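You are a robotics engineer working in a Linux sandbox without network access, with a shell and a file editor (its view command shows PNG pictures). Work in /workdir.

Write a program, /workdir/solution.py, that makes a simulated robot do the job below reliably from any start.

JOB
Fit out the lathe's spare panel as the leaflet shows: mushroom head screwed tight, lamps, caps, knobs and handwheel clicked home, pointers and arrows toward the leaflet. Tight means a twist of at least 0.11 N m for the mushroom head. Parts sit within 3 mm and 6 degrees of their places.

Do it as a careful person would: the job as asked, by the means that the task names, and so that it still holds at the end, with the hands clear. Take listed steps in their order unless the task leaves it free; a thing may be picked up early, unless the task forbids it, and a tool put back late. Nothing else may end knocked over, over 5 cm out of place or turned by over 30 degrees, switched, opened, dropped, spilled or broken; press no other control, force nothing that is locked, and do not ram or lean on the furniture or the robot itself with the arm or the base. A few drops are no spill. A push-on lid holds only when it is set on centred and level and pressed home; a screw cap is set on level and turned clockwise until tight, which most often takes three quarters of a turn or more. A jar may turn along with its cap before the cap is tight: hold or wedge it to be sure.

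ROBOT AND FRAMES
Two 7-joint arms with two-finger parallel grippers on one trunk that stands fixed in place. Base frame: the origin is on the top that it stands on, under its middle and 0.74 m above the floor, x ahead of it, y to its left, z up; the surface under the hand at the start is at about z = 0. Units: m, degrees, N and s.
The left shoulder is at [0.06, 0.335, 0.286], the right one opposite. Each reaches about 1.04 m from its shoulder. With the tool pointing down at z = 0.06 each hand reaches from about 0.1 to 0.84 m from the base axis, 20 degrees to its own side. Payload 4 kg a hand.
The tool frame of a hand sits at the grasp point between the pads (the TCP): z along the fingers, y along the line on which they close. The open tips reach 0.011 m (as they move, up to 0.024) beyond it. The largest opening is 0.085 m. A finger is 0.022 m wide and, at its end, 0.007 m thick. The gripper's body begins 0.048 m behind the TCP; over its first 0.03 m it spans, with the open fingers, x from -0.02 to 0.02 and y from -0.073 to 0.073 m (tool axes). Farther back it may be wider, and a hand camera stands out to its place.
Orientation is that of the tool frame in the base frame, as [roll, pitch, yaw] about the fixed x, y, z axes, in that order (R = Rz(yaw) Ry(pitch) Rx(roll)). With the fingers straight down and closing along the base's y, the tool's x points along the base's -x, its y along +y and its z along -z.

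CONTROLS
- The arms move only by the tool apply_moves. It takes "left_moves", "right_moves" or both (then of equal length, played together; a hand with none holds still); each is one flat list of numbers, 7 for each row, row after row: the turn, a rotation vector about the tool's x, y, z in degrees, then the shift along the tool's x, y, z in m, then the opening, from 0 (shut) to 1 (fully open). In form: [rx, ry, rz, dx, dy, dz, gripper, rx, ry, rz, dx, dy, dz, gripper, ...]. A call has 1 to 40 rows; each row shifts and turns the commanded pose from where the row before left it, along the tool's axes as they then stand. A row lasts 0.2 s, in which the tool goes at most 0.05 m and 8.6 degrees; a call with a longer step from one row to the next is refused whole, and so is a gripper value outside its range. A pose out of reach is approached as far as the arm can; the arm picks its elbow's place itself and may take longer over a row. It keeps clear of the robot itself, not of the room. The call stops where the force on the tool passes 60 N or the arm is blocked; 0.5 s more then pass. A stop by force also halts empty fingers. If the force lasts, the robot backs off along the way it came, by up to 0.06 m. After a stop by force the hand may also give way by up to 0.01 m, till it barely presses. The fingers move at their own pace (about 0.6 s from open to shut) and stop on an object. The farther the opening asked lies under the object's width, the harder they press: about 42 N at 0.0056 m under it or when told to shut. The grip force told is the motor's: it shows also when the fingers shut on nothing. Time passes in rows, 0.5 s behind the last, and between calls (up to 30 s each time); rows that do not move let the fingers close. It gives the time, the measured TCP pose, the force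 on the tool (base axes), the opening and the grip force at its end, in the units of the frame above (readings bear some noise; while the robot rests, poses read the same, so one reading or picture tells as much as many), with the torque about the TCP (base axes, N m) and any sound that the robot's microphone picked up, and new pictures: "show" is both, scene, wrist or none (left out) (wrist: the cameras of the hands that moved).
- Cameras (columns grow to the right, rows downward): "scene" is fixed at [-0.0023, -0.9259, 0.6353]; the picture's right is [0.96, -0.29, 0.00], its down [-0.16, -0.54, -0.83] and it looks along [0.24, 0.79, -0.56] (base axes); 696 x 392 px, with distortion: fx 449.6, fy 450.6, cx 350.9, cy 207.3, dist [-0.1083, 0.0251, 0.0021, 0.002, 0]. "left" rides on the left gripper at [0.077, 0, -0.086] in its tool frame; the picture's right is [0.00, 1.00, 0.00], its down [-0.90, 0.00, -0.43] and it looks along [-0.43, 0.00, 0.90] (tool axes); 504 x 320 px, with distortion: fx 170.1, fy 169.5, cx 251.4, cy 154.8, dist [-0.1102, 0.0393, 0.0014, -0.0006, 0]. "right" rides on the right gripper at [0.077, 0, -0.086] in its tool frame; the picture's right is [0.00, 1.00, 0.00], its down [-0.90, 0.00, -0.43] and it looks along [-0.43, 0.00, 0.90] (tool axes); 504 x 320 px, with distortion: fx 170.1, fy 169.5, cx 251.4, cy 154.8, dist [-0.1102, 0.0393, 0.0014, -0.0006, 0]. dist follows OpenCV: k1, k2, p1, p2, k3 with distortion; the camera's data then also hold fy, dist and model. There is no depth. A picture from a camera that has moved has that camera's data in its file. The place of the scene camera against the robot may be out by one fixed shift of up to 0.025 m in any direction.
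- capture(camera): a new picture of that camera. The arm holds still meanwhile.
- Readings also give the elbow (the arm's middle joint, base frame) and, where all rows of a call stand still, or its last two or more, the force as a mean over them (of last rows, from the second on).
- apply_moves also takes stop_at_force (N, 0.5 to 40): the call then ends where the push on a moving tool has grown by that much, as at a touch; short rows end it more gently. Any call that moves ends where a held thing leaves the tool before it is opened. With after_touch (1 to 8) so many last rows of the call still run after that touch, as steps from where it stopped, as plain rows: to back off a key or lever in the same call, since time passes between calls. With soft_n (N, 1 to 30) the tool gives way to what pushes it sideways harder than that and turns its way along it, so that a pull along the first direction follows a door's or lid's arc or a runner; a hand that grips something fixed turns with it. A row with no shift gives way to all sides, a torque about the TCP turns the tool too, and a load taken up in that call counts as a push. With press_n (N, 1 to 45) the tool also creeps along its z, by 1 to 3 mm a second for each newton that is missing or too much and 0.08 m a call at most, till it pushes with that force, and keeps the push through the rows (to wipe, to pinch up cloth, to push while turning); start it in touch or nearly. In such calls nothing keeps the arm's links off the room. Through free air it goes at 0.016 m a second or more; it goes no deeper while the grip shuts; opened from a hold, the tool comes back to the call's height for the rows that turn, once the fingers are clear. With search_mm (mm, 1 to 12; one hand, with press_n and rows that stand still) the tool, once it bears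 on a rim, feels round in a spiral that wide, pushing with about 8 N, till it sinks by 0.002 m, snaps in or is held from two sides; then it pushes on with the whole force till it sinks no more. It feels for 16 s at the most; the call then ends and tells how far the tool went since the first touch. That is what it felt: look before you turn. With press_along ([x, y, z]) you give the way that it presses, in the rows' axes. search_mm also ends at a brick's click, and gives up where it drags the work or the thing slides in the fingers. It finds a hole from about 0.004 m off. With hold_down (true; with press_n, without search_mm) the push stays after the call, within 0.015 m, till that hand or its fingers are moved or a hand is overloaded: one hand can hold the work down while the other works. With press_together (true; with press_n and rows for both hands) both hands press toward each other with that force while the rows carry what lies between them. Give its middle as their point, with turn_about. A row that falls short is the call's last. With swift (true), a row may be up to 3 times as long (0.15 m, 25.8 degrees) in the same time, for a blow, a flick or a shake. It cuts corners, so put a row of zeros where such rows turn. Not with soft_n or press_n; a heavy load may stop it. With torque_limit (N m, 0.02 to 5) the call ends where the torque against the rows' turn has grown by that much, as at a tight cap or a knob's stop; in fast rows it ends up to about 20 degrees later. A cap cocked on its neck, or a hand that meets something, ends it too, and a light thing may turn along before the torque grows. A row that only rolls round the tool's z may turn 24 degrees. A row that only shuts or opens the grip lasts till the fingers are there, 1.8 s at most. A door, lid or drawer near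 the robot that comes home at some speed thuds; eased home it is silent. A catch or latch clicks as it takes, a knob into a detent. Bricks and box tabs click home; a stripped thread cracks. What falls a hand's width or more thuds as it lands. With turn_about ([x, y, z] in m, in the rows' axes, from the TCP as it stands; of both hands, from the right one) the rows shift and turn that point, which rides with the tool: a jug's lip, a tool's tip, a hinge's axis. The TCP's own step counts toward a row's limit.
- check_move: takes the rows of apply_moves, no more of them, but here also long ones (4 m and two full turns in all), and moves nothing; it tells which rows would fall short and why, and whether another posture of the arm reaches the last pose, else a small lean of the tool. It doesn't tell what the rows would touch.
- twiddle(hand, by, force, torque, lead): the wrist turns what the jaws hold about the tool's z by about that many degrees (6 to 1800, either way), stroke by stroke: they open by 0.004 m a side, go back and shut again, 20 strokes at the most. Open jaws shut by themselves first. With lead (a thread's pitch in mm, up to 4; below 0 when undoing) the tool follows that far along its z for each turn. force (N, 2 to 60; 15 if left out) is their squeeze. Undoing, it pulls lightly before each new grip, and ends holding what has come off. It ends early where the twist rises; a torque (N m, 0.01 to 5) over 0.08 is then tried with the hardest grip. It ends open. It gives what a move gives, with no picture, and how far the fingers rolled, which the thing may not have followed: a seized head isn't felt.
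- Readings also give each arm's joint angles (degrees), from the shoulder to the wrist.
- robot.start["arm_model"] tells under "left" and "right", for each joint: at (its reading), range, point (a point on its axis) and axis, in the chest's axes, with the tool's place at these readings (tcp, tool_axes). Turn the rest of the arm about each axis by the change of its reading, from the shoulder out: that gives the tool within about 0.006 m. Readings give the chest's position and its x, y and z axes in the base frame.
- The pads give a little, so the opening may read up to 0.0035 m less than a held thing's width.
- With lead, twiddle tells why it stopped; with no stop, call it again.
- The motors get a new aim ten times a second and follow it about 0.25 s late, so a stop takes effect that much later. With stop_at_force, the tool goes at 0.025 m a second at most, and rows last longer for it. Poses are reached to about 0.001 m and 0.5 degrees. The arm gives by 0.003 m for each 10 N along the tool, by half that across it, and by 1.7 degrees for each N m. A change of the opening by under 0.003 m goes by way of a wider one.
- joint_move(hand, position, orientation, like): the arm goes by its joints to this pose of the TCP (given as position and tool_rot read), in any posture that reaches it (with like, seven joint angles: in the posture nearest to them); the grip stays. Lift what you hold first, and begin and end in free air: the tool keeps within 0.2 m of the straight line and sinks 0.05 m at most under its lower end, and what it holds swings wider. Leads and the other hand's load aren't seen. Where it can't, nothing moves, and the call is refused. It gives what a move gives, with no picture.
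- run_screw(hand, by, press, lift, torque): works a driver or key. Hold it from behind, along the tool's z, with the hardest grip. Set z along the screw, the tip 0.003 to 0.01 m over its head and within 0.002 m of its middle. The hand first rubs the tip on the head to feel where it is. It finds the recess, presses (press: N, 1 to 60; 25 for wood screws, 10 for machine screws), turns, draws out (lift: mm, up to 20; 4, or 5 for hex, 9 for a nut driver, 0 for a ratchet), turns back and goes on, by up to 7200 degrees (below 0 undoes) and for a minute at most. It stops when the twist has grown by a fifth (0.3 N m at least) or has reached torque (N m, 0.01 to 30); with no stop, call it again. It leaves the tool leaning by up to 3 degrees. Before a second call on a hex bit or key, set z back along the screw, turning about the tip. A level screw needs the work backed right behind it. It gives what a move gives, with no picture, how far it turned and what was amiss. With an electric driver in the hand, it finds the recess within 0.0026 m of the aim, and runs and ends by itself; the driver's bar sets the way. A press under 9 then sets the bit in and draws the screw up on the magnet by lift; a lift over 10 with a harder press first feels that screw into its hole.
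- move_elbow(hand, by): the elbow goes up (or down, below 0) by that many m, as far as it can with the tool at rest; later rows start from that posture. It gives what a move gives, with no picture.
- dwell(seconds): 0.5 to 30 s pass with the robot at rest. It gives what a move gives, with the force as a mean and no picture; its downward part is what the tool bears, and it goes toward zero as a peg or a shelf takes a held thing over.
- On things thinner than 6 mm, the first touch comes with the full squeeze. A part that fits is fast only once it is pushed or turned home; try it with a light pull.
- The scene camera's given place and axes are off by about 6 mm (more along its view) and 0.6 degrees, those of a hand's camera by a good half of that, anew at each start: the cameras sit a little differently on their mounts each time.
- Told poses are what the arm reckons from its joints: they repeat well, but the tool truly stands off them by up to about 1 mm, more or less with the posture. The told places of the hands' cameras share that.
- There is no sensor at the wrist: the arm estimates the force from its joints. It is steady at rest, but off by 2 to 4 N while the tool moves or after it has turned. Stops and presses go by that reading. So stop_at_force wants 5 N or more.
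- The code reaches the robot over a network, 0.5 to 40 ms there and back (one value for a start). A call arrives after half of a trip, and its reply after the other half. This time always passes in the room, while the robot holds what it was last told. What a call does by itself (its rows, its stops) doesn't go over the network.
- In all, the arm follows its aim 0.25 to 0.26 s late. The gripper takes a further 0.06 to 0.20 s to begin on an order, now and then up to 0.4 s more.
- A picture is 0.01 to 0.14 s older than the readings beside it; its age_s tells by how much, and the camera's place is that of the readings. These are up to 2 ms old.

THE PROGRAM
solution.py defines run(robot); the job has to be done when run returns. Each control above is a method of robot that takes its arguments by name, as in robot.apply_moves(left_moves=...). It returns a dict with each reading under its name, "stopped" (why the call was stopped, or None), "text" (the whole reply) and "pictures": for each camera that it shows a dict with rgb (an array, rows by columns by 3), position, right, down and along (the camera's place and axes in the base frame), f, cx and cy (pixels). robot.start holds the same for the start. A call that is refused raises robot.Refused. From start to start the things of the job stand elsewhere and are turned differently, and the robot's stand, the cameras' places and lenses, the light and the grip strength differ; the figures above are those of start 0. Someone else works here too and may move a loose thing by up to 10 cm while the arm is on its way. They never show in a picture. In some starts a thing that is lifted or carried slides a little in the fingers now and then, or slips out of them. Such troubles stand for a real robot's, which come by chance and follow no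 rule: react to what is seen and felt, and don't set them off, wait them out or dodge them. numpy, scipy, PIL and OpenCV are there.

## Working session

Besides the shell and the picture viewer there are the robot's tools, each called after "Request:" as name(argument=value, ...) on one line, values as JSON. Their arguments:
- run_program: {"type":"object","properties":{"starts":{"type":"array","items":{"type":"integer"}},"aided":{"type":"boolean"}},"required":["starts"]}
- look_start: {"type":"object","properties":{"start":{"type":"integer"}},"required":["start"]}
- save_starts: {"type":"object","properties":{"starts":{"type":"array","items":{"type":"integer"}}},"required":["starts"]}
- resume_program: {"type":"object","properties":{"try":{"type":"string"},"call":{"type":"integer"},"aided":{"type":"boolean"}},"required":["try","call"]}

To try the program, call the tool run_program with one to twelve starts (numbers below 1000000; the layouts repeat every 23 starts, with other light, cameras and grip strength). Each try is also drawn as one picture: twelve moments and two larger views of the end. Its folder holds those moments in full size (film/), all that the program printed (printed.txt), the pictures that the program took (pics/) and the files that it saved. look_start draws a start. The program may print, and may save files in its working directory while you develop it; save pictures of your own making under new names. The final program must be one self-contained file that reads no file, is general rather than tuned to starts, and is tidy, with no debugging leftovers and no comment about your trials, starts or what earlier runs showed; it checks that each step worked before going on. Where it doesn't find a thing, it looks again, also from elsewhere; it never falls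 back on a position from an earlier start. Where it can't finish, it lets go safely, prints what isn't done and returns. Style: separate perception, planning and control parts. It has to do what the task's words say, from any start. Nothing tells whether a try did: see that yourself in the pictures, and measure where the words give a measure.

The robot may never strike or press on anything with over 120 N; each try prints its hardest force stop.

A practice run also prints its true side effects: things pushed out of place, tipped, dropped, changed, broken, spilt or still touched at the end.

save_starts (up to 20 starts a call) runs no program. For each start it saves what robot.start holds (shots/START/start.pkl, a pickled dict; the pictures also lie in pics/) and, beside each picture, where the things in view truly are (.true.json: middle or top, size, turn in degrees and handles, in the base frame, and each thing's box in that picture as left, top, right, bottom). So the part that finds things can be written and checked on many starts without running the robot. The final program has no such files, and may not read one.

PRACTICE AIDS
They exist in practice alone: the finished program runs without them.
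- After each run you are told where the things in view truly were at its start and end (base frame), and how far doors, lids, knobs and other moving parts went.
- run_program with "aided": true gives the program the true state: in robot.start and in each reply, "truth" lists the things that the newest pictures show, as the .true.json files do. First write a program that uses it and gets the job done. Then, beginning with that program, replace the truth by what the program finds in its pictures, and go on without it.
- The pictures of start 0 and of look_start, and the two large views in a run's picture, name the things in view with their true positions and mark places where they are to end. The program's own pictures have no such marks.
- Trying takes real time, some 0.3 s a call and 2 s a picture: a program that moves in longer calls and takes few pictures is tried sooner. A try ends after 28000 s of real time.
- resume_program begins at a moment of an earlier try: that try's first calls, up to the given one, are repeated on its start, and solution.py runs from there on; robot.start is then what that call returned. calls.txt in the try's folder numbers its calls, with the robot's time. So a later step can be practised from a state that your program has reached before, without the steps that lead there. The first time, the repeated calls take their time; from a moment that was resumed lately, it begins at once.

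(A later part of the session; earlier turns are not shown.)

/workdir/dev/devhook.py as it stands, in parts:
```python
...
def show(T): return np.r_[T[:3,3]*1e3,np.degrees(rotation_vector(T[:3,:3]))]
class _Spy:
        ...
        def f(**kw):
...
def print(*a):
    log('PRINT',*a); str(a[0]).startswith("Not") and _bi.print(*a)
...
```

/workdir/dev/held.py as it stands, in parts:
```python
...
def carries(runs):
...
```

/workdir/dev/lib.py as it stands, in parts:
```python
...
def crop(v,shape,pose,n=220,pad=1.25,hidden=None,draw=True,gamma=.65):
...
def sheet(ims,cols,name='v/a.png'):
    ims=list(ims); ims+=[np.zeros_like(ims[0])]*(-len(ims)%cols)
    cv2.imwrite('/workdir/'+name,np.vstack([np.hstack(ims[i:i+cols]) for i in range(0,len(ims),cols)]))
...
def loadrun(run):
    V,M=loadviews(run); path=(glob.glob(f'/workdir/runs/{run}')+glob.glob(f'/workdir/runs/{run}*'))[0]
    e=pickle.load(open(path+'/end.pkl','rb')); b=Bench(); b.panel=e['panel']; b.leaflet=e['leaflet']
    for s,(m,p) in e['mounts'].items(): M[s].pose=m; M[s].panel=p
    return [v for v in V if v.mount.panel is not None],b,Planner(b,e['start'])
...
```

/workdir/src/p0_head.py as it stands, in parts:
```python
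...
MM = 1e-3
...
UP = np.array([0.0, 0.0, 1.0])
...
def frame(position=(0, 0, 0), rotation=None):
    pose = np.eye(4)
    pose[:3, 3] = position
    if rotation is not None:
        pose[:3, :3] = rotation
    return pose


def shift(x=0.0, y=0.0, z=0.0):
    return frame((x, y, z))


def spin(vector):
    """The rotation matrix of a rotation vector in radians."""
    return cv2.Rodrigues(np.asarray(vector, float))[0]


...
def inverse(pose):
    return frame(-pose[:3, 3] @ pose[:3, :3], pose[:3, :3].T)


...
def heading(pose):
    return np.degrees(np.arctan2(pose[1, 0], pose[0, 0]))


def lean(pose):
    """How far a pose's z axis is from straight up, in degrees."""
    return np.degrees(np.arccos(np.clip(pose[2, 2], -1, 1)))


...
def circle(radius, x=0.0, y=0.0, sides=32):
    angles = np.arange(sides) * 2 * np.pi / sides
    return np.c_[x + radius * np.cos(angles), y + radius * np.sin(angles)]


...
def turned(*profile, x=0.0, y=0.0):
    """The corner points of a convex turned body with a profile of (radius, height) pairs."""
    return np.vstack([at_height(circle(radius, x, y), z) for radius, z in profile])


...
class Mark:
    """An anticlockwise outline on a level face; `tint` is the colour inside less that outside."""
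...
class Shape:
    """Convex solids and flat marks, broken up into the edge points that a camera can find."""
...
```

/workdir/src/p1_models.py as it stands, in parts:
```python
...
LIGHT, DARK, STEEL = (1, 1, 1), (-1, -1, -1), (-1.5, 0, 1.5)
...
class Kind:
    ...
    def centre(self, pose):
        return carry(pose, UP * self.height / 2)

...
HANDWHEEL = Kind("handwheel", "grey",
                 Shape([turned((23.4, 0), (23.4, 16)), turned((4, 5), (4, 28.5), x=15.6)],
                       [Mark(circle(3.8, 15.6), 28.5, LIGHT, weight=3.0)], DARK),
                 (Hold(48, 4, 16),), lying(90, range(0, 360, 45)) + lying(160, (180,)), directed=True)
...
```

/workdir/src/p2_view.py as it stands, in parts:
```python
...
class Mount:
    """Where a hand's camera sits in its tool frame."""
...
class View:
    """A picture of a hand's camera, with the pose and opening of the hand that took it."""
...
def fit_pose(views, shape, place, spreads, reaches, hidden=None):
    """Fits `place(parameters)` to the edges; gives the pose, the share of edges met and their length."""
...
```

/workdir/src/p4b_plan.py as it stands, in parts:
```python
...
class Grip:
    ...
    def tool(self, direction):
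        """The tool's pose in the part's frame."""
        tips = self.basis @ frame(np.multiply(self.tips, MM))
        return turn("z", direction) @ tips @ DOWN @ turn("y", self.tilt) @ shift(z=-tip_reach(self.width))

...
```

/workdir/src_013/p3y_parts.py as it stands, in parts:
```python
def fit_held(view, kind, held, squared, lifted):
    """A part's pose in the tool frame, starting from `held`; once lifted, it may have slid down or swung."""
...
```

```bash
cd /workdir && cat src/p4a_arm.py src/p4b_plan.py
```

```text
# ======================================================================================
# Planning
# ======================================================================================

class Arm:
    """The kinematics of one arm, built from the robot's own description of it."""

    def __init__(self, model, chest):
        self.zero, self.limits = np.radians(model["at"]), np.radians(model["range"])
        self.points = carry(chest, model["point"])
        self.axes = unit(np.array(model["axis"]) @ chest[:3, :3].T)
        self.tool = chest @ frame(model["tcp"], Rotation.from_matrix(np.transpose(model["tool_axes"])).as_matrix())
        self.base = self.points[1] * [1, 1, 0]
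        self.wrist = carry(inverse(self.tool), self.points[5])
        self.sense = np.sign(self.axes[0, 2])

    def chain(self, joints):
        """The joints' points and axes and the tool's pose."""
        rotation, offset = np.eye(3), np.zeros(3)
        points, axes = np.empty((7, 3)), np.empty((7, 3))
        for index, angle in enumerate(joints - self.zero):
            points[index], axes[index] = rotation @ self.points[index] + offset, rotation @ self.axes[index]
            rotation = rotation @ spin(self.axes[index] * angle)
            offset = points[index] - rotation @ self.points[index]
        return points, axes, frame(offset, rotation) @ self.tool

    def solve(self, goal, joints, free=(1,) * 7):
        """The nearest joint angles that bring the tool to the goal, or None."""
        for _ in range(15):
            points, axes, tool = self.chain(joints)
            error = np.r_[goal[:3, 3] - tool[:3, 3], 0.3 * rotation_vector(goal[:3, :3] @ tool[:3, :3].T)]
            if np.linalg.norm(error) < 0.5 * MM:
                inside = np.all((joints > self.limits[:, 0] + 0.02) & (joints < self.limits[:, 1] - 0.02))
                return joints if inside else None
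            jacobian = np.c_[np.cross(axes, tool[:3, 3] - points), 0.3 * axes].T * free
            step = jacobian.T @ np.linalg.solve(jacobian @ jacobian.T + 1e-4 * np.eye(6), error)
            joints = joints + step / max(1.0, np.abs(step).max() / 0.5)
        return None

    def stance(self, tool):
        """A tool pose as radius, bearing, height, twist against the bearing, and two angles of lean."""
        x, y, z = tool[:3, 3] - self.base
        swing = unit(np.cross(tool[:3, 2], UP)) * np.arccos(np.clip(-tool[2, 2], -1, 1))
        bearing, yaw = np.degrees(np.arctan2(y, x)), heading(spin(-swing) @ tool[:3, :3])
        return np.r_[np.hypot(x, y), bearing, z, wrap(yaw - bearing), carry(turn("z", -bearing), swing)[:2]]

    def pose(self, radius, bearing, height, twist, *swing):
        """The tool pose of a stance."""
        leaning = frame((radius, 0, height), spin(np.r_[swing or (0, 0), 0]))
        return frame(self.base) @ turn("z", bearing) @ leaning @ turn("z", twist) @ DOWN

    def at_level(self, stance, height):
        """The stance at another height, drawn in as far as the arm's length then asks for."""
        spans = [carry(self.pose(stance[0], stance[1], z, *stance[3:]), self.wrist) - self.points[1] for z in (stance[2], height)]
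        farthest = np.sqrt(max(0.69, np.linalg.norm(spans[0])) ** 2 - spans[1][2] ** 2)
        return np.r_[stance[0] - max(np.linalg.norm(spans[1][:2]) - farthest, 0), stance[1], height, stance[3:]]

    def upright(self, tool):
        """The joint angles for a tool pose with the elbow straight up, or None."""
        _, bearing, _, twist = self.stance(tool)[:4]
        guess = np.radians([self.sense * bearing, 30, 0, 95, 0, 55, self.sense * twist])
        return self.solve(tool, guess, free=(1, 1, 0, 1, 1, 1, 1))

    def strain(self, tool):
        """A cost that grows toward the ends of the arm's reach and of the wrist's turn."""
        span = np.linalg.norm(carry(tool, self.wrist) - self.points[1])
        _, bearing, _, twist = np.abs(self.stance(tool)[:4])
        if not 0.258 < span < 0.722 or twist > 160 or bearing > 125:
            return np.inf
        return 3 * ramp(span, 0.33, 0.258) ** 2 + 3 * ramp(span, 0.64, 0.722) ** 2 + twist / 200 + 3 * ramp(twist, 110, 160)

    def links(self, joints):
        """Spheres along the upper arm and the forearm."""
        shoulder, elbow, wrist = self.chain(joints)[0][[1, 3, 5]]
        return np.vstack([np.linspace(shoulder, elbow, 8)[3:], np.linspace(elbow, wrist, 7)[1:]]), np.full(11, 0.065)

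    def column(self):
        return [drum(frame(self.base), 0.049, 0.25), capsule(self.points[1] - 0.02 * UP, self.points[1], 0.075)]

    def solids(self, joints):
        points, _, tool = self.chain(joints)
        return self.column() + [capsule(points[1], points[3], 0.065), capsule(points[3], points[5], 0.065),
                                block(tool, (-0.045, -0.06, -0.33), (0.08, 0.06, 0.01), pad=0.02)]


@lru_cache(maxsize=None)
def hand_spheres(opening_mm):
    """Points all over the hand in its tool frame, each with the margin that it keeps."""
    centres, radii = [], []
    for index, solid in enumerate(hand_solids(opening_mm)):
        spacing, margin = (4, 1) if index < 2 else (9, 2.5) if index < 6 else (16, 4)
        points = []
        for corners in solid[ConvexHull(solid).simplices]:
            count = int(np.ptp(corners, axis=0).max() / spacing) + 1
            shares = [(a, b, count - a - b) for a in range(count + 1) for b in range(count + 1 - a)]
            points.append(np.array(shares) / count @ corners)
        points = np.vstack([solid] + points)
        points = points[np.unique(np.round(points / spacing), axis=0, return_index=True)[1]]
        centres.append(points * MM)
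        radii.append(np.full(len(points), margin * MM))
    return np.vstack(centres), np.concatenate(radii)


def hand_room(tool, opening, solids, load=None):
    """The clearance of a hand, and of the points of its load, from the solids."""
    centres, radii = hand_spheres(round(opening / MM))
    if load is not None:
        centres, radii = np.vstack([centres, load]), np.r_[radii, np.zeros(len(load))]
    return clearance(carry(tool, centres), radii, solids)


def straight(start, goal, step, degrees=7.0):
    """The poses after `start` on the straight way to `goal`."""
    vector = rotation_vector(start[:3, :3].T @ goal[:3, :3])
    count = int(np.ceil(max(distance(start, goal) / step, angle_between(start, goal) / degrees, 1)))
    return [frame(start[:3, 3] + share * (goal[:3, 3] - start[:3, 3]), start[:3, :3] @ spin(share * vector))
            for share in np.arange(1, count + 1) / count]


def cheapest(options, least, extra, bound=np.inf):
    """The lowest total of `least` and `extra` under the bound, with its option; `extra` is slow to work out."""
    best = None
    for cost, option in sorted(((least(option), option) for option in options), key=lambda pair: pair[0]):
        if cost >= bound:
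            break
        cost += extra(option)
        if cost < bound:
            bound, best = cost, option
    return (np.inf, None) if best is None else (bound, best)


@dataclass(frozen=True, eq=False)
class Grip:
    """A way of holding a part, with the hand leaning about its closing line; lengths are in millimetres."""
    hold: Hold
    tilt: float
    tips: tuple              # the middle of the finger tips
    play: float              # the gap between each open finger and the part
    effort: float
    rest: float = 0.0        # the lean with which a fallen part is set down
    sense: int = 1           # the sense of that lean about the part's y axis
    basis: np.ndarray = field(default_factory=frame)    # the frame on the part in which tilt and tips are given

    @property
    def width(self):
        return self.hold.width * MM

    @property
    def opening(self):
        return self.width + 2 * self.play * MM

    @cached_property
    def bearing_length(self):
        """How much of the part's height the pads bear on."""
        band = np.outer(np.arange(self.hold.bottom + 0.05, self.hold.top, 0.1), UP)
        across, _, ahead = carry(inverse(frame(self.tips) @ DOWN @ turn("y", self.tilt)), band).T
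        return 0.1 * np.count_nonzero((np.abs(across) < PAD_HALF_WIDTH) & (ahead < 0))

    @cached_property
    def cost(self):
        return self.hold.cost + self.effort + (7 - self.play) / 3 + 4 * ramp(self.bearing_length, 5.5, 3)

    def tool(self, direction):
        """The tool's pose in the part's frame."""
        tips = self.basis @ frame(np.multiply(self.tips, MM))
        return turn("z", direction) @ tips @ DOWN @ turn("y", self.tilt) @ shift(z=-tip_reach(self.width))

    def directions(self, part):
        """The turns about a part's axis in which it can be taken, with the closing line level."""
        if not 10 < lean(part.pose) < 170:
            return self.hold.headings
        direction = np.degrees(np.arctan2(part.pose[2, 1], part.pose[2, 0])) + 180 * (self.sense > 0)
        return [direction] if np.abs(wrap(direction - np.array(self.hold.headings))).min() < 8 else []


def upright_grips(hold):
    for tilt, aside, play in itertools.product((0, 10, -10, 20, -20, 30, -30, 42, -42), (0, 4, -4, 7, -7), (7, 3)):
        tips = (aside, 0, hold.bottom + PAD_HALF_WIDTH * abs(np.sin(np.radians(tilt))))
        yield Grip(hold, tilt, tips, play, abs(tilt) / 6 + (aside / 4) ** 2)


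def righting_grips(hold, kind, fallen):
    """Grips to stand a part up from a lean of `fallen` degrees, or to turn it as far as its side."""
    rests = {0: 0.0} | ({90: 6.0} if fallen > 125 else {}) | ({30: 3.0} if kind.squat and fallen > 60 else {})
    for (rest, effort), skew, sense in itertools.product(rests.items(), (0, 8, -8, 16, -16, 30, -30), (1, -1)):
        tilt, steepest = sense * ((fallen + rest) / 2 + skew), (fallen - rest) / 2 + abs(skew)
        across, _, ahead = (DOWN @ turn("y", tilt))[:3, :3].T
        tips = UP * (hold.bottom + hold.top) / 2 + 8 * ahead
        for angle in (fallen, rest) * 4:
            up = turn("y", sense * angle)[2, :3]
            floor = np.min(kind.shape.corners @ up) / MM
            tips += up * max(floor + 2 + PAD_HALF_WIDTH * abs(across @ up) - tips @ up, 0)
        for play in (7, 3) if steepest < 63 else ():
            yield Grip(hold, tilt, tuple(tips), play, effort + abs(skew) / 8, rest, sense)


def shifting_grips(hold, kind, fallen):
    """Grips to move a fallen part as it lies: across its axis or, if it is on its side, by its ends."""
    resting = kind.rested(turn("y", fallen), 0.0)
    for heading_on_bench in range(0, 360, 90 if abs(fallen - 90) < 5 else 180):
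        width, level = (kind.height / MM,) * 2 if heading_on_bench % 180 else (hold.width, hold.bottom + hold.top)
        x, y, z = carry(resting, UP * level / 2 * MM)
        basis = inverse(resting) @ shift(x, y) @ turn("z", heading_on_bench)
        for grip in upright_grips(replace(hold, width=width, bottom=max(2, z / MM - 8), top=z / MM + 2)):
            yield replace(grip, effort=grip.effort + 10 + heading_on_bench % 180 / 20, rest=fallen, basis=basis)


@lru_cache(maxsize=None)
def grips(kind, fallen=0):
    """The usable grips on a part that leans by `fallen` degrees, the best first."""
    if fallen > 10:
        every = [*righting_grips(kind.holds[-1], kind, fallen), *shifting_grips(kind.holds[-1], kind, fallen)]
    else:
        every = [grip for hold in kind.holds for grip in upright_grips(hold)]
    return sorted((grip for grip in every if grip.bearing_length >= 3), key=lambda grip: grip.cost)


@dataclass
class Plan:
    """One carry of a part, to its seat or, with no seat, to a handier spot on the bench."""
    side: str
    part: Part
    grip: Grip
    grasp: np.ndarray        # the tool's pose in the part's frame
    target: np.ndarray
    seat: Seat = None


HOVER = 0.055
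HIGH = 0.34


def opposite(side):
    return HANDS[1 - HANDS.index(side)]


class Planner:
    """Chooses grips, viewpoints and ways through the air that keep clear of everything known."""

    def __init__(self, bench, readings):
        chest = frame(readings["chest position"], np.transpose(readings["chest axes"]))
        self.arms = {side: Arm(readings["arm_model"][side], chest) for side in HANDS}
        self.bench, self.readings = bench, readings

    def joints(self, side):
        return np.radians(self.readings[f"{side}_joint angles"])

    def parking(self, side):
        """Where an idle hand waits: as far out to its own side as the wall allows."""
        arm = self.arms[side]
        poses = [arm.pose(0.42, np.sign(arm.base[1]) * bearing, HIGH, 0) for bearing in (60, 45, 30, 15, 0, -15)]
        return next((pose for pose in poses if hand_room(pose, MAX_OPENING, self.bench.furniture()) > 0.019), poses[-1])

    def surroundings(self, side, other_parked=False):
        """All that an arm must keep clear of, apart from the small things."""
        other = opposite(side)
        joints = self.joints(other)
        if other_parked and distance(self.arms[other].chain(joints)[2], self.parking(other)) > 0.03:
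            joints = self.arms[other].upright(self.parking(other))
        return [Bench.TOP] + self.bench.furniture() + self.arms[side].column() + self.arms[other].solids(joints)

    def screens(self):
        """The fixed things that block a camera's sight."""
        return self.bench.furniture() + self.bench.fixtures() + [solid for arm in self.arms.values() for solid in arm.column()]

    def admits(self, side, tool, solids, opening=MAX_OPENING, margin=0.01):
        arm = self.arms[side]
        if arm.strain(tool) == np.inf or hand_room(tool, opening, solids) < margin:
            return False
        joints = arm.upright(tool)
        return joints is not None and clearance(*arm.links(joints), solids) > 0.01

    def ways(self, side, start, goal):
        """Ways that go up, across and down: straight, round the arm's base, or drawn in toward it."""
        arm = self.arms[side]
        first, last = arm.stance(start), arm.stance(goal)
        wound = arm.sense * np.degrees(self.joints(side)[6])
        first[3] = wound + wrap(first[3] - wound)
        lower, upper = sorted((first[2], last[2]))
        levels = (0.11, 0.135, 0.16, 0.23, HIGH)
        for height in ([upper] + [level for level in levels if level > upper + 0.005]
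                       + [level for level in reversed(levels) if lower < level < upper - 0.005]):
            ends = arm.at_level(first, height), arm.at_level(last, height)
            leave, arrive = (arm.pose(*end) for end in ends)
            for drawn_in in (0.0, None, 0.08, 0.16):
                poses = []
                for share in np.linspace(0, 1, 161):
                    stance = ends[0] + share * (ends[1] - ends[0])
                    stance[0] -= (drawn_in or 0.0) * min(1, 5 * share, 5 - 5 * share)
                    poses.append(arm.pose(*stance))
                    if drawn_in is None:
                        poses[-1][:3, 3] = leave[:3, 3] + share * (arrive[:3, 3] - leave[:3, 3])
                across = [leave]
                for pose, following in zip(poses[1:], poses[2:]):
                    if distance(across[-1], following) > 0.035 or angle_between(across[-1], following) > 8:
                        across.append(pose)
                yield straight(start, leave, 0.03) + across + [arrive] * 2 + straight(arrive, goal, 0.025)

    def way_out(self, side, pose, solids, clear):
        """A clear straight way from a pose to one nearby where the hand has room to turn and rise."""
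        def cost(tool):
            centres = carry(tool, np.outer((-0.1, -0.15, -0.2), UP))
            room = clearance(np.vstack([centres, centres + 0.1 * UP]), np.full(6, 0.11), solids)
            return distance(tool, pose) - 5 * room + self.arms[side].strain(tool) / 50

        options = [shift(*aside, rise) @ pose for far in (0.03, 0.06, 0.1, 0.15) for aside in circle(far, sides=12)
                   for rise in (0, 0.04)]
        _, end = cheapest([pose] + options, cost, lambda tool: 0 if all(map(clear, straight(pose, tool, 0.015))) else np.inf)
        return [pose] + straight(pose, pose if end is None else end, 0.015)

    def routes(self, side, start, goal, opening, load=None):
        """Those ways on which the arm stays within its limits and touches nothing, the roomiest first."""
        arm, large = self.arms[side], self.surroundings(side)
        solids = large + self.bench.things()
        rooms = [(end, hand_room(end, opening, solids, load)) for end in (start, goal)]
        link_room = clearance(*arm.links(self.joints(side)), large) - MM

        def clear(pose):
            needed = min(margin, *(room - MM + 0.1 * max(distance(pose, end) - 0.06, 0) for end, room in rooms))
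            return hand_room(pose, opening, solids, load) >= needed

        def passable(way):
            joints = self.joints(side)
            for pose in way:
                joints = arm.solve(pose, joints)
                if joints is None or not clear(pose) or clearance(*arm.links(joints), large) < min(margin - 0.004, link_room):
                    return False
            return True

        for margin in (0.012, 0.003):
            yield from filter(passable, self.ways(side, start, goal))
            out, back = (self.way_out(side, end, large, clear) for end in (start, goal))
            yield from filter(passable, (out + way + back[::-1] for way in self.ways(side, out[-1], back[-1])))

    def straightening(self, side, tool, opening):
        """Postures that lead clear of everything to the one with the elbow straight up; none if there is no such way."""
        arm, joints = self.arms[side], self.joints(side)
        goal, solids = arm.upright(tool), self.surroundings(side) + self.bench.things()
        if goal is None:
            return []
        for posture in np.linspace(joints, goal, 24):
            if min(hand_room(arm.chain(posture)[2], opening, solids), clearance(*arm.links(posture), solids)) < 0.015:
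                return []
        return list(np.linspace(joints, goal, int(np.abs(goal - joints).max() / np.radians(45)) + 2)[1:])

    def tightness(self, side, tool, grip, solids):
        """A cost for how little room a hand has as it comes down to a pose and works its fingers there."""
        if min(hand_room(tool, opening, solids) for opening in (grip.opening, grip.width)) < 0:
            return np.inf
        room = min(hand_room(raised(tool, lift), grip.opening, solids) for lift in (0.004, 0.015, 0.035))
        if room < 0 or not all(self.admits(side, raised(tool, lift), solids, grip.opening, 0) for lift in (0, HOVER)):
            return np.inf
        return 5 * ramp(room, 0.005, 0) ** 2

    def carry_plan(self, side, part, target, seat, shunned, bound):
        """The cheapest plan for one hand to bring a part to the target, and its cost."""
        arm, large = self.arms[side], self.surroundings(side, other_parked=True)
        here, there = large + self.bench.things(part), large + self.bench.things(part, seat)
        tried = [tool for name, tool in shunned if name == side]
        best = None

        def direction(grip, angles, ends, limit):
            """The best angle for all ends; at each, the tool's pose is a pose, that turn, and another pose."""
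            def least(angle):
                tools = [first @ turn("z", angle) @ second for first, second, _ in ends]
                repeats = sum(distance(tool, old) < 0.015 and angle_between(tool, old) < 35 for tool in tools for old in tried)
                return sum(map(arm.strain, tools)) + 4 * repeats + 0.5 * len(tried)

            def extra(angle):
                return sum(self.tightness(side, first @ turn("z", angle) @ second, grip, solids) for first, second, solids in ends)

            return cheapest(angles, least, extra, limit)

        for grip in itertools.takewhile(lambda grip: grip.cost < bound, grips(part.kind, round(lean(part.pose)))):
            resting = part.kind.rested(turn("y", grip.sense * grip.rest), 0.0)
            sequel = [other for other in grips(part.kind, grip.rest) if grip.rest > 40 and other.sense == grip.sense][:1]
            start = [(part.pose, grip.tool(0), here)]
            finish = [(target, resting @ each.tool(0), there) for each in [grip] + sequel]
            if seat and part.kind.directed:
                cost, taking = direction(grip, grip.directions(part), start + finish, bound - grip.cost)
                leaving = taking
            else:
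                cost, taking = direction(grip, grip.directions(part), start, bound - grip.cost)
                more, leaving = direction(grip, range(0, 360, 10), finish, bound - grip.cost - cost)
                cost += more
            if grip.cost + cost < bound:
                bound = grip.cost + cost
                best = Plan(side, part, grip, grip.tool(taking), target @ turn("z", leaving) @ resting @ turn("z", -taking), seat)
        return bound, best

    def free_spots(self, side, part):
        """Three poses on open bench, well apart, within easy reach of this arm and, where possible, of the other."""
        points = self.bench.spots()
        x, y, z = carry(inverse(self.bench.panel), points).T
        points = points[(np.abs(x) < 0.42) & (np.abs(y) < 0.2) & (z < 0)]
        score = (6 * ramp(gaps(points, self.screens() + self.bench.things(part)) - part.kind.radius, 0, 0.08)
                 + 3 * ramp(gaps(points + 0.1 * UP, self.screens()), 0.08, 0.2) - np.linalg.norm(points - part.centre, axis=1))
        for name, arm in self.arms.items():
            score += (8 if name == side else 1) * ramp(np.abs(np.linalg.norm(points - arm.base, axis=1) - 0.48), 0.26, 0.14)
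        for _ in range(3):
            best = points[np.argmax(score)]
            score -= 20 * (np.linalg.norm(points - best, axis=1) < 0.1)
            yield frame(best * [1, 1, 0])

    def plan(self, part, seat, busy_side, shunned):
        """The best plan to seat a part, else one to set it down where it is easier to take, else None."""
        sides = sorted(HANDS, key=lambda side: side != busy_side)
        options = [(side, seat.pose(self.bench.panel), seat, 0) for side in sides if lean(part.pose) < 10]
        options += [(side, spot, None, 8 + 2 * rank) for side in sides for rank, spot in enumerate(self.free_spots(side, part))]
        best, bound = None, 45.0
        for side, target, goal_seat, surcharge in options:
            surcharge += side != busy_side
            cost, plan = self.carry_plan(side, part, target, goal_seat, shunned, bound - surcharge)
            if plan:
                best, bound = plan, cost + surcharge
        return best

    def lookout(self, part, view, busy_side, grasp, eyes):
        """A hand and a pose for a clear, close look at a part: near to the grasp, but from another side than the eyes."""
        screens = self.screens() + [other.solid for other in self.bench.loose if not other.clashes(part)]
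        solids = {side: self.surroundings(side, other_parked=True) + self.bench.things() for side in HANDS}
        floor, top = part.level, 2 * part.centre[2] - part.level
        ring = at_height(circle(part.kind.radius + 0.006, *part.centre[:2], sides=8), floor + 2 * MM)

        def least(option):
            side, tool = option
            eye = (tool @ CAMERA_IN_TOOL)[:3, 3]
            likeness = sum(ramp(unit((eye - part.centre)[:2]) @ unit((other - part.centre)[:2]), 0, 1) for other in eyes)
            return (self.arms[side].strain(tool) + 3 * (side != busy_side) + 30 * np.linalg.norm(eye - part.centre)
                    + angle_between(tool, grasp) / 90 + 6 * likeness - 12 * abs(part.pose[:2, 2] @ unit(eye - part.centre)[:2]))

        def extra(option):
            side, tool = option
            moved = view.moved(tool)
            backdrop = ring + (ring - moved.eye) * [1, 1, 0] * (top - floor) / (moved.eye[2] - top)
            hidden = 1 - moved.covers(np.vstack([ring, backdrop]), screens).mean()
            return 12 * hidden if hidden < 0.7 and self.admits(side, tool, solids[side], margin=0.014) else np.inf

        poses = [frame(part.centre * [1, 1, 0]) @ turn("z", bearing) @ shift(away, 0, floor + height) @ turn("z", swing)
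                 @ shift(-CAMERA_IN_TOOL[0, 3]) @ DOWN
                 for bearing in range(0, 360, 20) for swing in (0, 70, -70, 130, -130)
                 for away, height in ((0.07, 0.075), (0.085, 0.11), (0.125, 0.075), (0.15, 0.11), (0.16, 0.16))]
        return cheapest(itertools.product(HANDS, poses), least, extra)[1]

    def turning_plan(self, part, seat, busy_side):
        """An upright, centred grip on a seated part, with room to turn the hand either way; else None."""
        grip = grips(part.kind)[0]
        for side in sorted(HANDS, key=lambda side: side != busy_side):
            arm, solids = self.arms[side], self.surroundings(side, other_parked=True) + self.bench.things(part, seat)
            outward = arm.stance(part.pose @ DOWN)[3]
            for angle in np.array([50, 20, 80, -10]) - outward:
                tool = part.pose @ grip.tool(angle)
                room = min(hand_room(tool @ turn("z", roll), grip.width + 0.02, solids) for roll in range(-150, 151, 30))
                if arm.strain(tool) < 2.5 and room > MM and self.admits(side, tool, solids, grip.opening, MM):
                    return Plan(side, part, grip, grip.tool(angle), part.pose, seat)
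        return None

    def calibration_poses(self, side):
        """Poses over the panel that differ widely in the turn of the hand."""
        arm, solids = self.arms[side], self.surroundings(side, other_parked=True) + self.bench.things()
        spots = carry(self.bench.panel, grid(np.arange(-0.2, 0.21, 0.02), np.arange(-0.1, 0.05, 0.02))).reshape(-1, 3)
        costs = (np.linalg.norm(spots - carry(self.bench.panel, (-0.02, -0.02, 0)), axis=1)
                 + ramp(np.abs(np.linalg.norm(spots - arm.base, axis=1) - 0.48), 0.17, 0.5))
        radius, bearing = arm.stance(frame(spots[np.argmin(costs)]) @ DOWN)[:2]
        sense = np.sign(arm.sense * self.joints(side)[6]) or 1
        poses = [arm.pose(radius, bearing, 0.135, sense * twist) for twist in (110, 40, -40, -110)]
        return [pose for pose in poses if self.admits(side, pose, solids)]

    def viewpoints(self):
        """Poses of either hand from which to look over the bench."""
        chosen = []
        for side, arm in self.arms.items():
            solids = self.surroundings(side, other_parked=True)
            for radius, bearing, twist in itertools.product((0.29, 0.42, 0.55, 0.66), range(-100, 101, 20), (-90, 0, 90)):
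                pose = arm.pose(radius, bearing, 0.15, twist)
                x, y, _ = carry(inverse(self.bench.panel), pose[:3, 3])
                if abs(x) < 0.55 and -0.3 < y < 0.25 and self.admits(side, pose, solids, margin=0.015):
                    chosen.append((side, pose))
        return chosen
```

```bash
cd /workdir && cat dev/held.py dev/lib.py dev/story.py dev/mk.sh; ls runs dev; ls runs/015 runs/015/* | head -40
```

```text
from dev.lib import *
def carries(runs):
    out=[]
    for run in runs:
        try: V,b,pl=loadrun(run)
        except Exception: continue
        cur=None
        for v in V:
            h=[t for t in v.truth or [] if np.linalg.norm(t['centre']-v.tool[:3,3])<.04 and (abs(min(t['size'][:2])-v.opening)<.004 or 'knob' in t['name'] and abs(v.opening-.012)<.003)]
            if not h: cur=None; prev=v; continue
            t=h[0]; kind=NAMES.get(t['name'])
            if kind is None:
                rgb=sample(v.rgb,v.project(np.array([t['centre']])))[0]; kind=GREEN_CAP if rgb[1]>rgb[0] else RED_CAP
            pose=frame(t['centre'])@turn('z',t['yaw']*kind.directed)@shift(z=-kind.height/2)
            if cur is None: cur=dict(run=run,kind=kind,hover=prev,views=[],bench=b,pl=pl); out.append(cur); pose[2,3]=0
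            v.true=inverse(v.tool)@pose; v.tilt=t['tilt']; cur['views'].append(v)
    return out
RUNS=('011_start0','011_start1','012_start1','012_start2','012_start4','012_start6','012_start9','012_start10')
if __name__=='__main__':
    import collections
    C=carries(RUNS); S=collections.defaultdict(list); ims={}
    for c in C:
        k=c['kind']
        for i,v in enumerate(c['views']):
            mid=frame(k.centre(v.true))
            def place(x): return v.tool@shift(*x[:3])@mid@frame(rotation=spin([0,x[3],0]))@inverse(mid)@v.true@frame(rotation=spin(UP*x[4]))
            r=[]
            for sp in([2*MM,.5*MM,1e-6,1e-6,.05 if k.directed else 1e-6],[2*MM,.5*MM,2*MM,.02,.05 if k.directed else 1e-6]):
                p,share,_=fit_pose([v],k.shape,place,sp,(4,3,2,1.5)); h=inverse(v.tool)@p; d=(k.centre(h)-k.centre(v.true))*1e3
                r+=[d[0],d[2],show(h@inverse(v.true))[4],show(inverse(v.true)@h)[5]]
            S[k.name,i>0].append(r+[share])
            if i<2 and len(ims.setdefault(k.name,[]))<4 and c['run'] in('012_start2','012_start10','012_start6'): ims[k.name].append(crop(v,k.shape,v.tool@v.true,n=190,pad=1.2))
    for k,x in sorted(S.items()):
        x=np.array(x); print(f'{k[0][:11]:11}',int(k[1]),len(x),*[f'{n} {x[:,j].mean():.1f}±{x[:,j].std():.1f}' for n,j in(('x',0),('yaw',3),('| x',4),('z',5),('tilt',6),('yaw',7))],x[:,8].min().round(2))
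    sheet([im for k in ims.values() for im in k+[k[0]*0]*(4-len(k))],8)
import glob,pickle,time,sys,os
for _f in sorted(glob.glob('/workdir/src/p*.py')): exec(compile(open(_f).read(),_f,'exec'))
np.set_printoptions(precision=2,suppress=True,linewidth=170)
def oldviews(run,mounts):
    out=[]
    for l in pickle.load(open(f'/workdir/runs/{run}/log.pkl','rb')):
        h=l['hand']; r=l['read']
        v=View(l['pic'],frame(r[h+'_position'],Rotation.from_euler('xyz',r[h+'_tool_rot'],degrees=True).as_matrix()),r[h+'_opening'],mounts[h]); v.tag=l['tag']; v.hand=h; out.append(v)
    return out
def crop(v,shape,pose,n=220,pad=1.25,hidden=None,draw=True,gamma=.65):
    uv=v.project(carry(pose,np.vstack([shape.corners,shape.points]))); c=(uv.min(0)+uv.max(0))/2; half=max((uv.max(0)-uv.min(0)).max()/2*pad,12); k=n/2/half
    g=(np.arange(n)-n/2+.5)/k; im=sample(v.rgb,np.stack(np.meshgrid(g+c[0],g+c[1]),-1),cv2.INTER_CUBIC)
    im=np.ascontiguousarray((255*(im.clip(0,255)/255)**gamma).astype(np.uint8)[...,::-1])
    if draw:
        for p in (Edges(v,shape,pose,hidden).pixels-c)*k+n/2-.5:
            x,y=np.round(p).astype(int)
            if 0<=x<n-1 and 0<=y<n-1: im[y,x:x+2]=(255,0,255)
    return im
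def sheet(ims,cols,name='v/a.png'):
    ims=list(ims); ims+=[np.zeros_like(ims[0])]*(-len(ims)%cols)
    cv2.imwrite('/workdir/'+name,np.vstack([np.hstack(ims[i:i+cols]) for i in range(0,len(ims),cols)]))
def show(T): return np.r_[T[:3,3]*1e3,np.degrees(rotation_vector(T[:3,:3]))]
def loadviews(run,own=True):
    run=(glob.glob(f'/workdir/runs/{run}')+glob.glob(f'/workdir/runs/{run}*'))[0]
    out=[]; f=open(run+'/views.pkl','rb'); M={h:Mount() for h in HANDS}
    while True:
        try: d=pickle.load(f)
        except Exception: break
        v=View(d['pic'],d['tool'],d['opening'],M[d['side']]); v.side=d['side']; v.truth=d['truth']; v.call=d['call']; v.index=len(out); out.append(v)
        if own: M[d['side']].pose=d['mount']
    return out,M
NAMES={k.name:k for k in KINDS}
def loadrun(run):
    V,M=loadviews(run); path=(glob.glob(f'/workdir/runs/{run}')+glob.glob(f'/workdir/runs/{run}*'))[0]
    e=pickle.load(open(path+'/end.pkl','rb')); b=Bench(); b.panel=e['panel']; b.leaflet=e['leaflet']
    for s,(m,p) in e['mounts'].items(): M[s].pose=m; M[s].panel=p
    return [v for v in V if v.mount.panel is not None],b,Planner(b,e['start'])
def trueparts(v,top=.04):
    out=[]
    for t in v.truth or []:
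        c=np.array(t['centre']); kind=NAMES.get(t['name'])
        if t['name']=='button cap':
            rgb=sample(v.rgb,v.project(c[None]+[0,0,.01]))[0]; kind=GREEN_CAP if rgb[1]>rgb[0] else RED_CAP
        if kind is None or t['foot_top_z'][0]>.001: continue
        p=Part(kind,frame((c[0],c[1],0))@turn('z',t['yaw']*kind.directed)); p.t=t; out.append(p)
    return out
import re,sys
for run in sys.argv[1:]:
    out=''; nv=0; tip=''
    for l in open(f'/workdir/runs/{run}/log.txt'):
        t=None
        if re.match(r'#\d+ view',l): nv+=1; last=l.split()[2]; tip=','.join(re.findall(r"TIPPED', '[^']*', \[[^]]*\], (\d+)",l))
        elif l.startswith('TROUBLE'): t='\n'+l[8:].strip()+':'
        elif l.startswith('LAID'): t='LAID'
        elif l.startswith('DROPPED'): t='DROP'+str(re.findall(r", ([\d.]+)\], (\d+)\)",l)).replace("'",'')
        elif l.startswith('PRINT'): t='<'+l[6:].strip()[-34:]+'>' if 'stopped' not in l else '<'+l[35:65]+'>'
        elif 'identify' in l:
            m=re.search(r'\) (\w+).* l(\d+) c([\d.]+)',l); t=f'id{last}(' +(f'{m[1][:4]} {m[2]}/{tip or 0} {m[3]}' if m else f'None/{tip or 0}')+')'
        elif re.search(r"^#\d+ \S+ apply . n\d+ \{'stop_at",l): t='|'
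        if t:
            if nv>3: out+=f' v{nv}'
            nv=0; out+=' '+t
    print('==',run,out.replace('| |','||'))
#!/bin/bash
cd /workdir; export OMP_NUM_THREADS=1 OPENBLAS_NUM_THREADS=1
timeout 560 python3 -m dev.${2:-mock} $1 $(seq 0 2 22) > /tmp/a.txt 2>&1 & timeout 560 python3 -m dev.${2:-mock} $1 $(seq 1 2 22) > /tmp/b.txt 2>&1; wait; sort -n /tmp/a.txt /tmp/b.txt | sed 's/<Not done: \[\]>//' | cut -c1-330
dev:
aid.py
ba.py
ba2.py
base.py
cal0.pkl
cal0l.pkl
det.sh
devhook.py
e1.py
e2.py
e3.py
e4.py
e5.py
e6.py
e7.py
ed.py
fallen.py
fitdim.py
held.py
lg.sh
lib.py
meas.py
mk.sh
mock.py
mock2.py
mockpatch.py
ortho.npy
posts.py
story.py
t1.py
t10.py
t11.py
t12.py
t13.py
t14.py
t15.py
t16.py
t17.py
t18.py
t19.py
t2.py
t20.py
t21.py
t3.py
t4.py
t5.py
t6.py
t7.py
t8.py
t9.py
trouble.py
vis.py

runs:
002_start1
004_start0
005_start0
006_start0
007_start0
008_start0
009_start0
010_start0
011_start0
011_start1
012_start1
012_start10
012_start11
012_start12
012_start2
012_start3
012_start4
012_start5
012_start6
012_start7
012_start8
012_start9
013_start26
013_start28
013_start31
013_start34
013_start35
013_start37
013_start39
013_start43
014_start26
015_start47
015_start55
015_start57
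015_start61ls: cannot access 'runs/015': No such file or directory
ls: cannot access 'runs/015/*': No such file or directory
```

```bash
cd /workdir && cat > dev/t22.py <<'EOF'
from dev.held import *
import sys
runs=[os.path.basename(p) for p in sorted(glob.glob('/workdir/runs/01[1235]_*'))]
C=[c for c in carries(runs) if c['kind'] is HANDWHEEL and all(v.tilt<5 for v in c['views'])]
pickle.dump([(c['run'],[(dict(rgb=v.rgb.astype(np.uint8),f=v.focal[0],fy=v.focal[1],cx=v.centre[0]+.5,cy=v.centre[1]+.5,dist=v.distortion),v.tool,v.opening,v.mount.pose,v.true) for v in c['views']]) for c in C],open('/tmp/wheel.pkl','wb'))
ims=[]
for c in C:
    k=c['kind']; r=[]
    for i,v in enumerate(c['views']):
        h,share=fit_held(v,k,v.true,False,i>0)
        r.append(f"{show(inverse(v.true)@h)[5]:.1f}({share:.2f})")
    v=c['views'][0]
    print(c['run'],'crank dir in tool',round(np.degrees(np.arctan2(v.true[1,0],v.true[0,0]))),'tilt',round(180-lean(v.tool)),r,[round(np.degrees(np.arctan2(w.true[1,0],w.true[0,0])),1) for w in c['views']])
    ims.append(crop(c['views'][-1],k.shape,c['views'][-1].tool@c['views'][-1].true,n=300,pad=1.1))
sheet(ims[:15],5)
EOF
python3 -m dev.t22
```

```text
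011_start0 crank dir in tool 32 tilt 20 ['2.4(0.43)', '-0.4(0.50)', '-1.4(0.50)'] [np.float64(31.7), np.float64(32.2), np.float64(31.7)]
012_start10 crank dir in tool -76 tilt 10 ['-0.7(0.59)'] [np.float64(-75.7)]
012_start10 crank dir in tool -71 tilt 10 ['-2.2(0.61)', '3.3(0.62)', '-1.7(0.61)'] [np.float64(-70.8), np.float64(-70.5), np.float64(-70.0)]
012_start2 crank dir in tool 56 tilt 30 ['1.6(0.59)'] [np.float64(55.8)]
012_start2 crank dir in tool 33 tilt 10 ['1.8(0.61)', '1.4(0.62)'] [np.float64(33.2), np.float64(32.6)]
012_start7 crank dir in tool -168 tilt 30 ['5.0(0.50)', '2.8(0.46)', '1.5(0.48)'] [np.float64(-168.2), np.float64(-167.5), np.float64(-167.0)]
012_start9 crank dir in tool 11 tilt 0 ['2.7(0.50)', '-0.3(0.60)', '-1.4(0.58)'] [np.float64(10.6), np.float64(10.4), np.float64(9.8)]
013_start26 crank dir in tool -67 tilt 0 ['-1.2(0.47)', '3.4(0.50)', '2.6(0.51)', '1.8(0.49)'] [np.float64(-67.3), np.float64(-67.5), np.float64(-67.0), np.float64(-67.5)]
013_start28 crank dir in tool -78 tilt 0 ['-2.0(0.58)', '3.6(0.64)', '2.3(0.63)'] [np.float64(-77.9), np.float64(-77.4), np.float64(-77.8)]
013_start31 crank dir in tool 138 tilt 0 ['0.7(0.52)', '0.8(0.56)'] [np.float64(138.1), np.float64(138.0)]
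013_start34 crank dir in tool 24 tilt 10 ['3.1(0.52)', '1.9(0.53)', '2.3(0.52)'] [np.float64(23.8), np.float64(23.4), np.float64(23.9)]
013_start35 crank dir in tool -20 tilt 0 ['-2.5(0.52)', '2.3(0.57)'] [np.float64(-20.3), np.float64(-20.0)]
013_start39 crank dir in tool 148 tilt 0 ['0.1(0.50)'] [np.float64(147.8)]
013_start39 crank dir in tool 141 tilt 0 ['-1.7(0.46)', '-0.4(0.58)', '-0.2(0.58)'] [np.float64(140.6), np.float64(145.3), np.float64(144.5)]
013_start43 crank dir in tool 128 tilt 10 ['1.5(0.49)', '2.0(0.46)'] [np.float64(127.6), np.float64(127.8)]
015_start47 crank dir in tool -69 tilt 45 ['-0.0(0.49)'] [np.float64(-69.3)]
015_start47 crank dir in tool -62 tilt 20 ['-2.2(0.52)', '0.2(0.54)'] [np.float64(-62.5), np.float64(-59.2)]
015_start61 crank dir in tool 22 tilt 0 ['-1.0(0.52)', '-0.0(0.47)', '2.0(0.49)'] [np.float64(21.9), np.float64(21.2), np.float64(21.7)]
```

View /workdir/v/a.png

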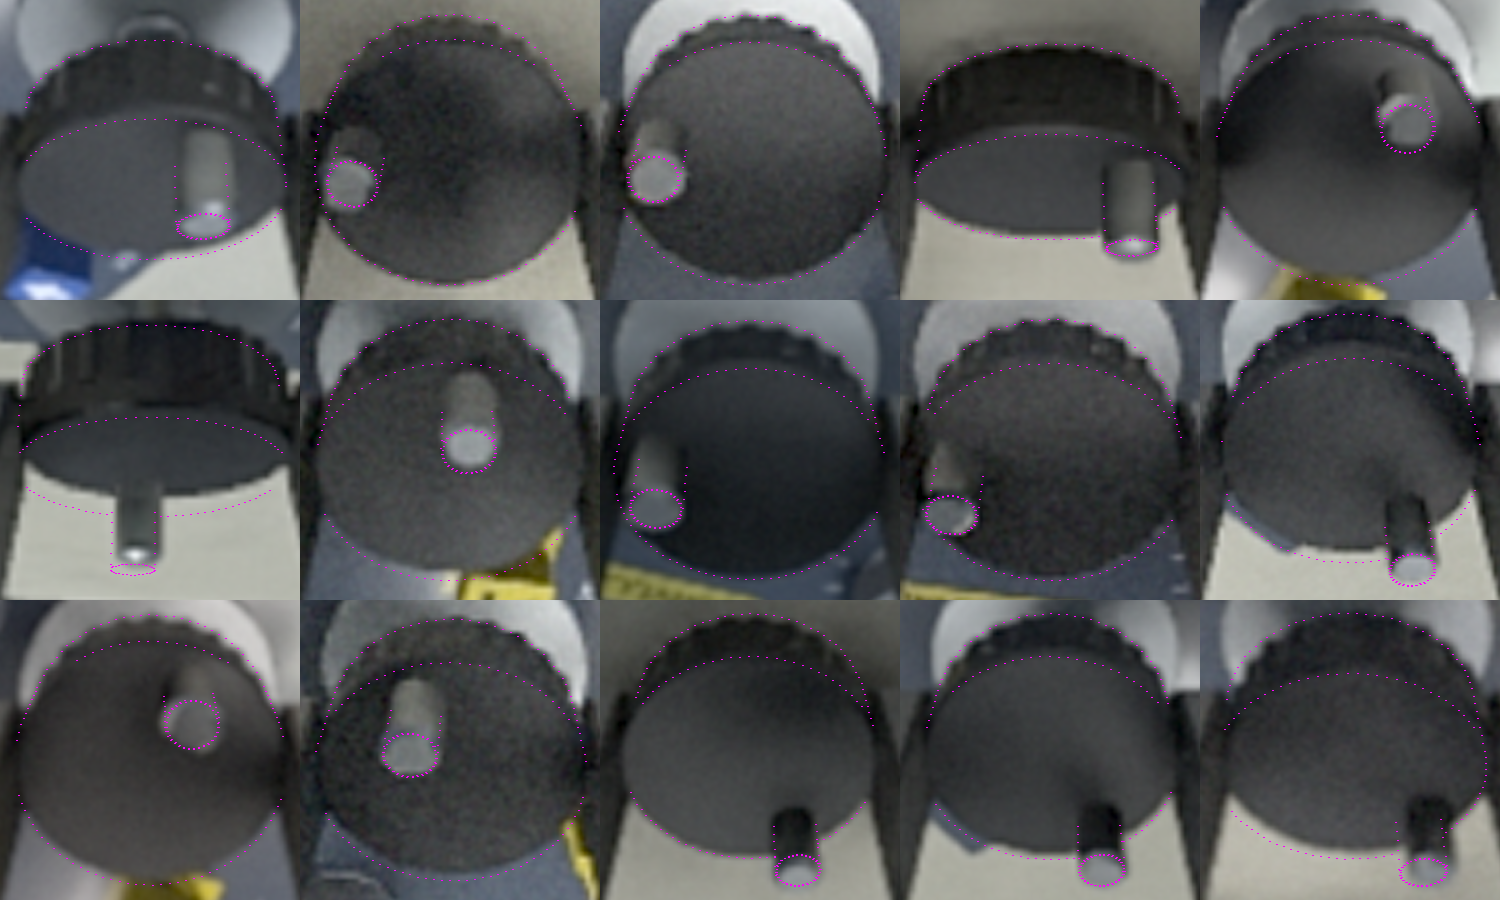

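```bash
cd /workdir && cat > dev/t23.py <<'EOF'
from dev.lib import *
D=pickle.load(open('/tmp/wheel.pkl','rb'))
VS=[]
for run,vs in D:
    for i,(p,tool,op,m,true) in enumerate(vs):
        v=View(p,tool,op,Mount(m)); v.true=true; v.i=i; v.run=run; VS.append(v)
def mk(R=23.4,H=16,cx=15.6,cH=28.5,cr=4,mr=3.8,Rb=None):
    return Shape([turned((Rb or R,0),(R,H)),turned((cr,5),(cr,cH),x=cx)],[Mark(circle(mr,cx),cH,LIGHT,weight=3.0)],DARK)
def ev(sp=(1*MM,1*MM,1*MM,.004,.1),verbose=False,**kw):
    sh=mk(**kw); out=[]
    for v in VS:
        mid=frame(HANDWHEEL.centre(v.true))
        def place(x): return v.tool@shift(*x[:3])@mid@frame(rotation=spin([0,x[3],0]))@inverse(mid)@v.true@frame(rotation=spin(UP*x[4]))
        p,share,_=fit_pose([v],sh,place,sp,(4,3,2,1.5)); h=inverse(v.tool)@p
        out.append([show(inverse(v.true)@h)[5],share,*((p-v.tool@v.true)[2,3:]*1e3),*(h-v.true)[:2,3]*1e3])
        if verbose: print(v.run,v.i,round(heading(v.true)),np.array(out[-1]))
    out=np.array(out); print(kw,'yaw %.2f±%.2f max %.1f share %.3f z %.2f±%.2f x %.2f±%.2f y %.2f±%.2f'%(out[:,0].mean(),out[:,0].std(),np.abs(out[:,0]).max(),out[:,1].mean(),*[f(out[:,j]) for j in(2,3,4) for f in(np.mean,np.std)]))
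if __name__=='__main__':
    ev()
    for kw in [dict(R=23),dict(R=23.8),dict(R=23.2,Rb=23.7),dict(H=15.3),dict(H=16.7),dict(cx=15),dict(cx=16.2),dict(cH=27.5),dict(cH=28),dict(cH=29.3),dict(cH=30),dict(cr=3.5,mr=3.5),dict(cr=3.75,mr=3.7)]: ev(**kw)
EOF
python3 -m dev.t23; python3 -c "
import json,glob
for t in json.load(open(sorted(glob.glob('/workdir/shots/0/pics/*scene.true.json'))[0])): print(t if t['name'] in('handwheel',) else (t['name'],t['size']))" 2>&1 | cut -c1-400
```

```text
{} yaw 0.46±2.48 max 6.1 share 0.580 z -1.23±1.10 x -0.51±0.70 y 0.11±0.69
{'R': 23} yaw 0.49±2.31 max 5.2 share 0.562 z 0.06±1.27 x 0.49±0.68 y 0.12±0.68
{'R': 23.8} yaw 0.50±2.67 max 6.8 share 0.591 z -2.49±1.08 x -1.49±0.75 y 0.10±0.70
{'R': 23.2, 'Rb': 23.7} yaw 0.34±2.36 max 5.0 share 0.575 z -1.39±1.18 x -0.90±0.75 y 0.11±0.72
{'H': 15.3} yaw 0.16±2.32 max 4.3 share 0.580 z -0.45±0.90 x -0.21±0.59 y 0.12±0.66
{'H': 16.7} yaw 0.65±3.08 max 8.0 share 0.563 z -2.08±1.15 x -0.86±0.78 y 0.09±0.68
{'cx': 15} yaw 0.09±2.08 max 5.0 share 0.570 z -1.21±1.22 x -0.49±0.78 y 0.10±0.73
{'cx': 16.2} yaw 0.62±2.94 max 6.6 share 0.579 z -1.37±0.98 x -0.58±0.62 y 0.14±0.68
{'cH': 27.5} yaw 0.49±3.97 max 9.5 share 0.565 z -1.11±1.21 x -0.45±0.78 y 0.12±0.70
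{'cH': 28} yaw 0.58±2.97 max 7.9 share 0.574 z -1.16±1.16 x -0.47±0.75 y 0.12±0.70
{'cH': 29.3} yaw -0.45±2.33 max 5.0 share 0.576 z -1.46±0.96 x -0.65±0.60 y 0.14±0.66
{'cH': 30} yaw -0.80±2.43 max 6.8 share 0.569 z -1.51±0.99 x -0.68±0.69 y 0.17±0.65
{'cr': 3.5, 'mr': 3.5} yaw 0.32±3.32 max 6.8 share 0.579 z -1.21±1.11 x -0.50±0.70 y 0.07±0.69
{'cr': 3.75, 'mr': 3.7} yaw 0.25±2.87 max 6.5 share 0.580 z -1.23±1.11 x -0.51±0.69 y 0.08±0.69
Traceback (most recent call last):
  File "<string>", line 3, in <module>
    for t in json.load(open(sorted(glob.glob('/workdir/shots/0/pics/*scene.true.json'))[0])): print(t if t['name'] in('handwheel',) else (t['name'],t['size']))
                                                                                                         ~^^^^^^^^
TypeError: string indices must be integers, not 'str'
```

```bash
cd /workdir && cat > dev/t24.py <<'EOF'
from dev.t23 import *
V,b,pl=loadrun('013_start26')
seen={}
for v in V:
    for t in v.truth or []: seen.setdefault(t['name'],t)
print(seen['handwheel']); print({k:t['size'] for k,t in seen.items()})
ims=[]
for v in VS:
    if v.i==0 and v.run in('012_start2','012_start7','013_start28','013_start31','012_start9','011_start0'):
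        ims.append(crop(v,HANDWHEEL.shape,v.tool@v.true,n=480,pad=1.1,gamma=.5))
sheet(ims[:6],3)
EOF
python3 -m dev.t24
```

```text
{'name': 'handwheel', 'centre': [0.204, -0.26, 0.015], 'size': [0.048, 0.048, 0.03], 'yaw': 29.0, 'tilt': 0, 'foot_top_z': [0.0, 0.03]}
{'stop collar': [0.056, 0.056, 0.01], 'scale ring': [0.058, 0.058, 0.01], 'mushroom head': [0.04, 0.04, 0.028], 'button cap': [0.03, 0.03, 0.029], 'pilot lamp': [0.012, 0.012, 0.022], 'mode knob': [0.034, 0.034, 0.026], 'feed knob': [0.034, 0.034, 0.026], 'jog key cap': [0.022, 0.022, 0.015], 'reset key cap': [0.022, 0.022, 0.015], 'handwheel': [0.048, 0.048, 0.03], 'leaflet': [0.42, 0.193, 0.265], 'notebook': [0.155, 0.21, 0.013]}
```

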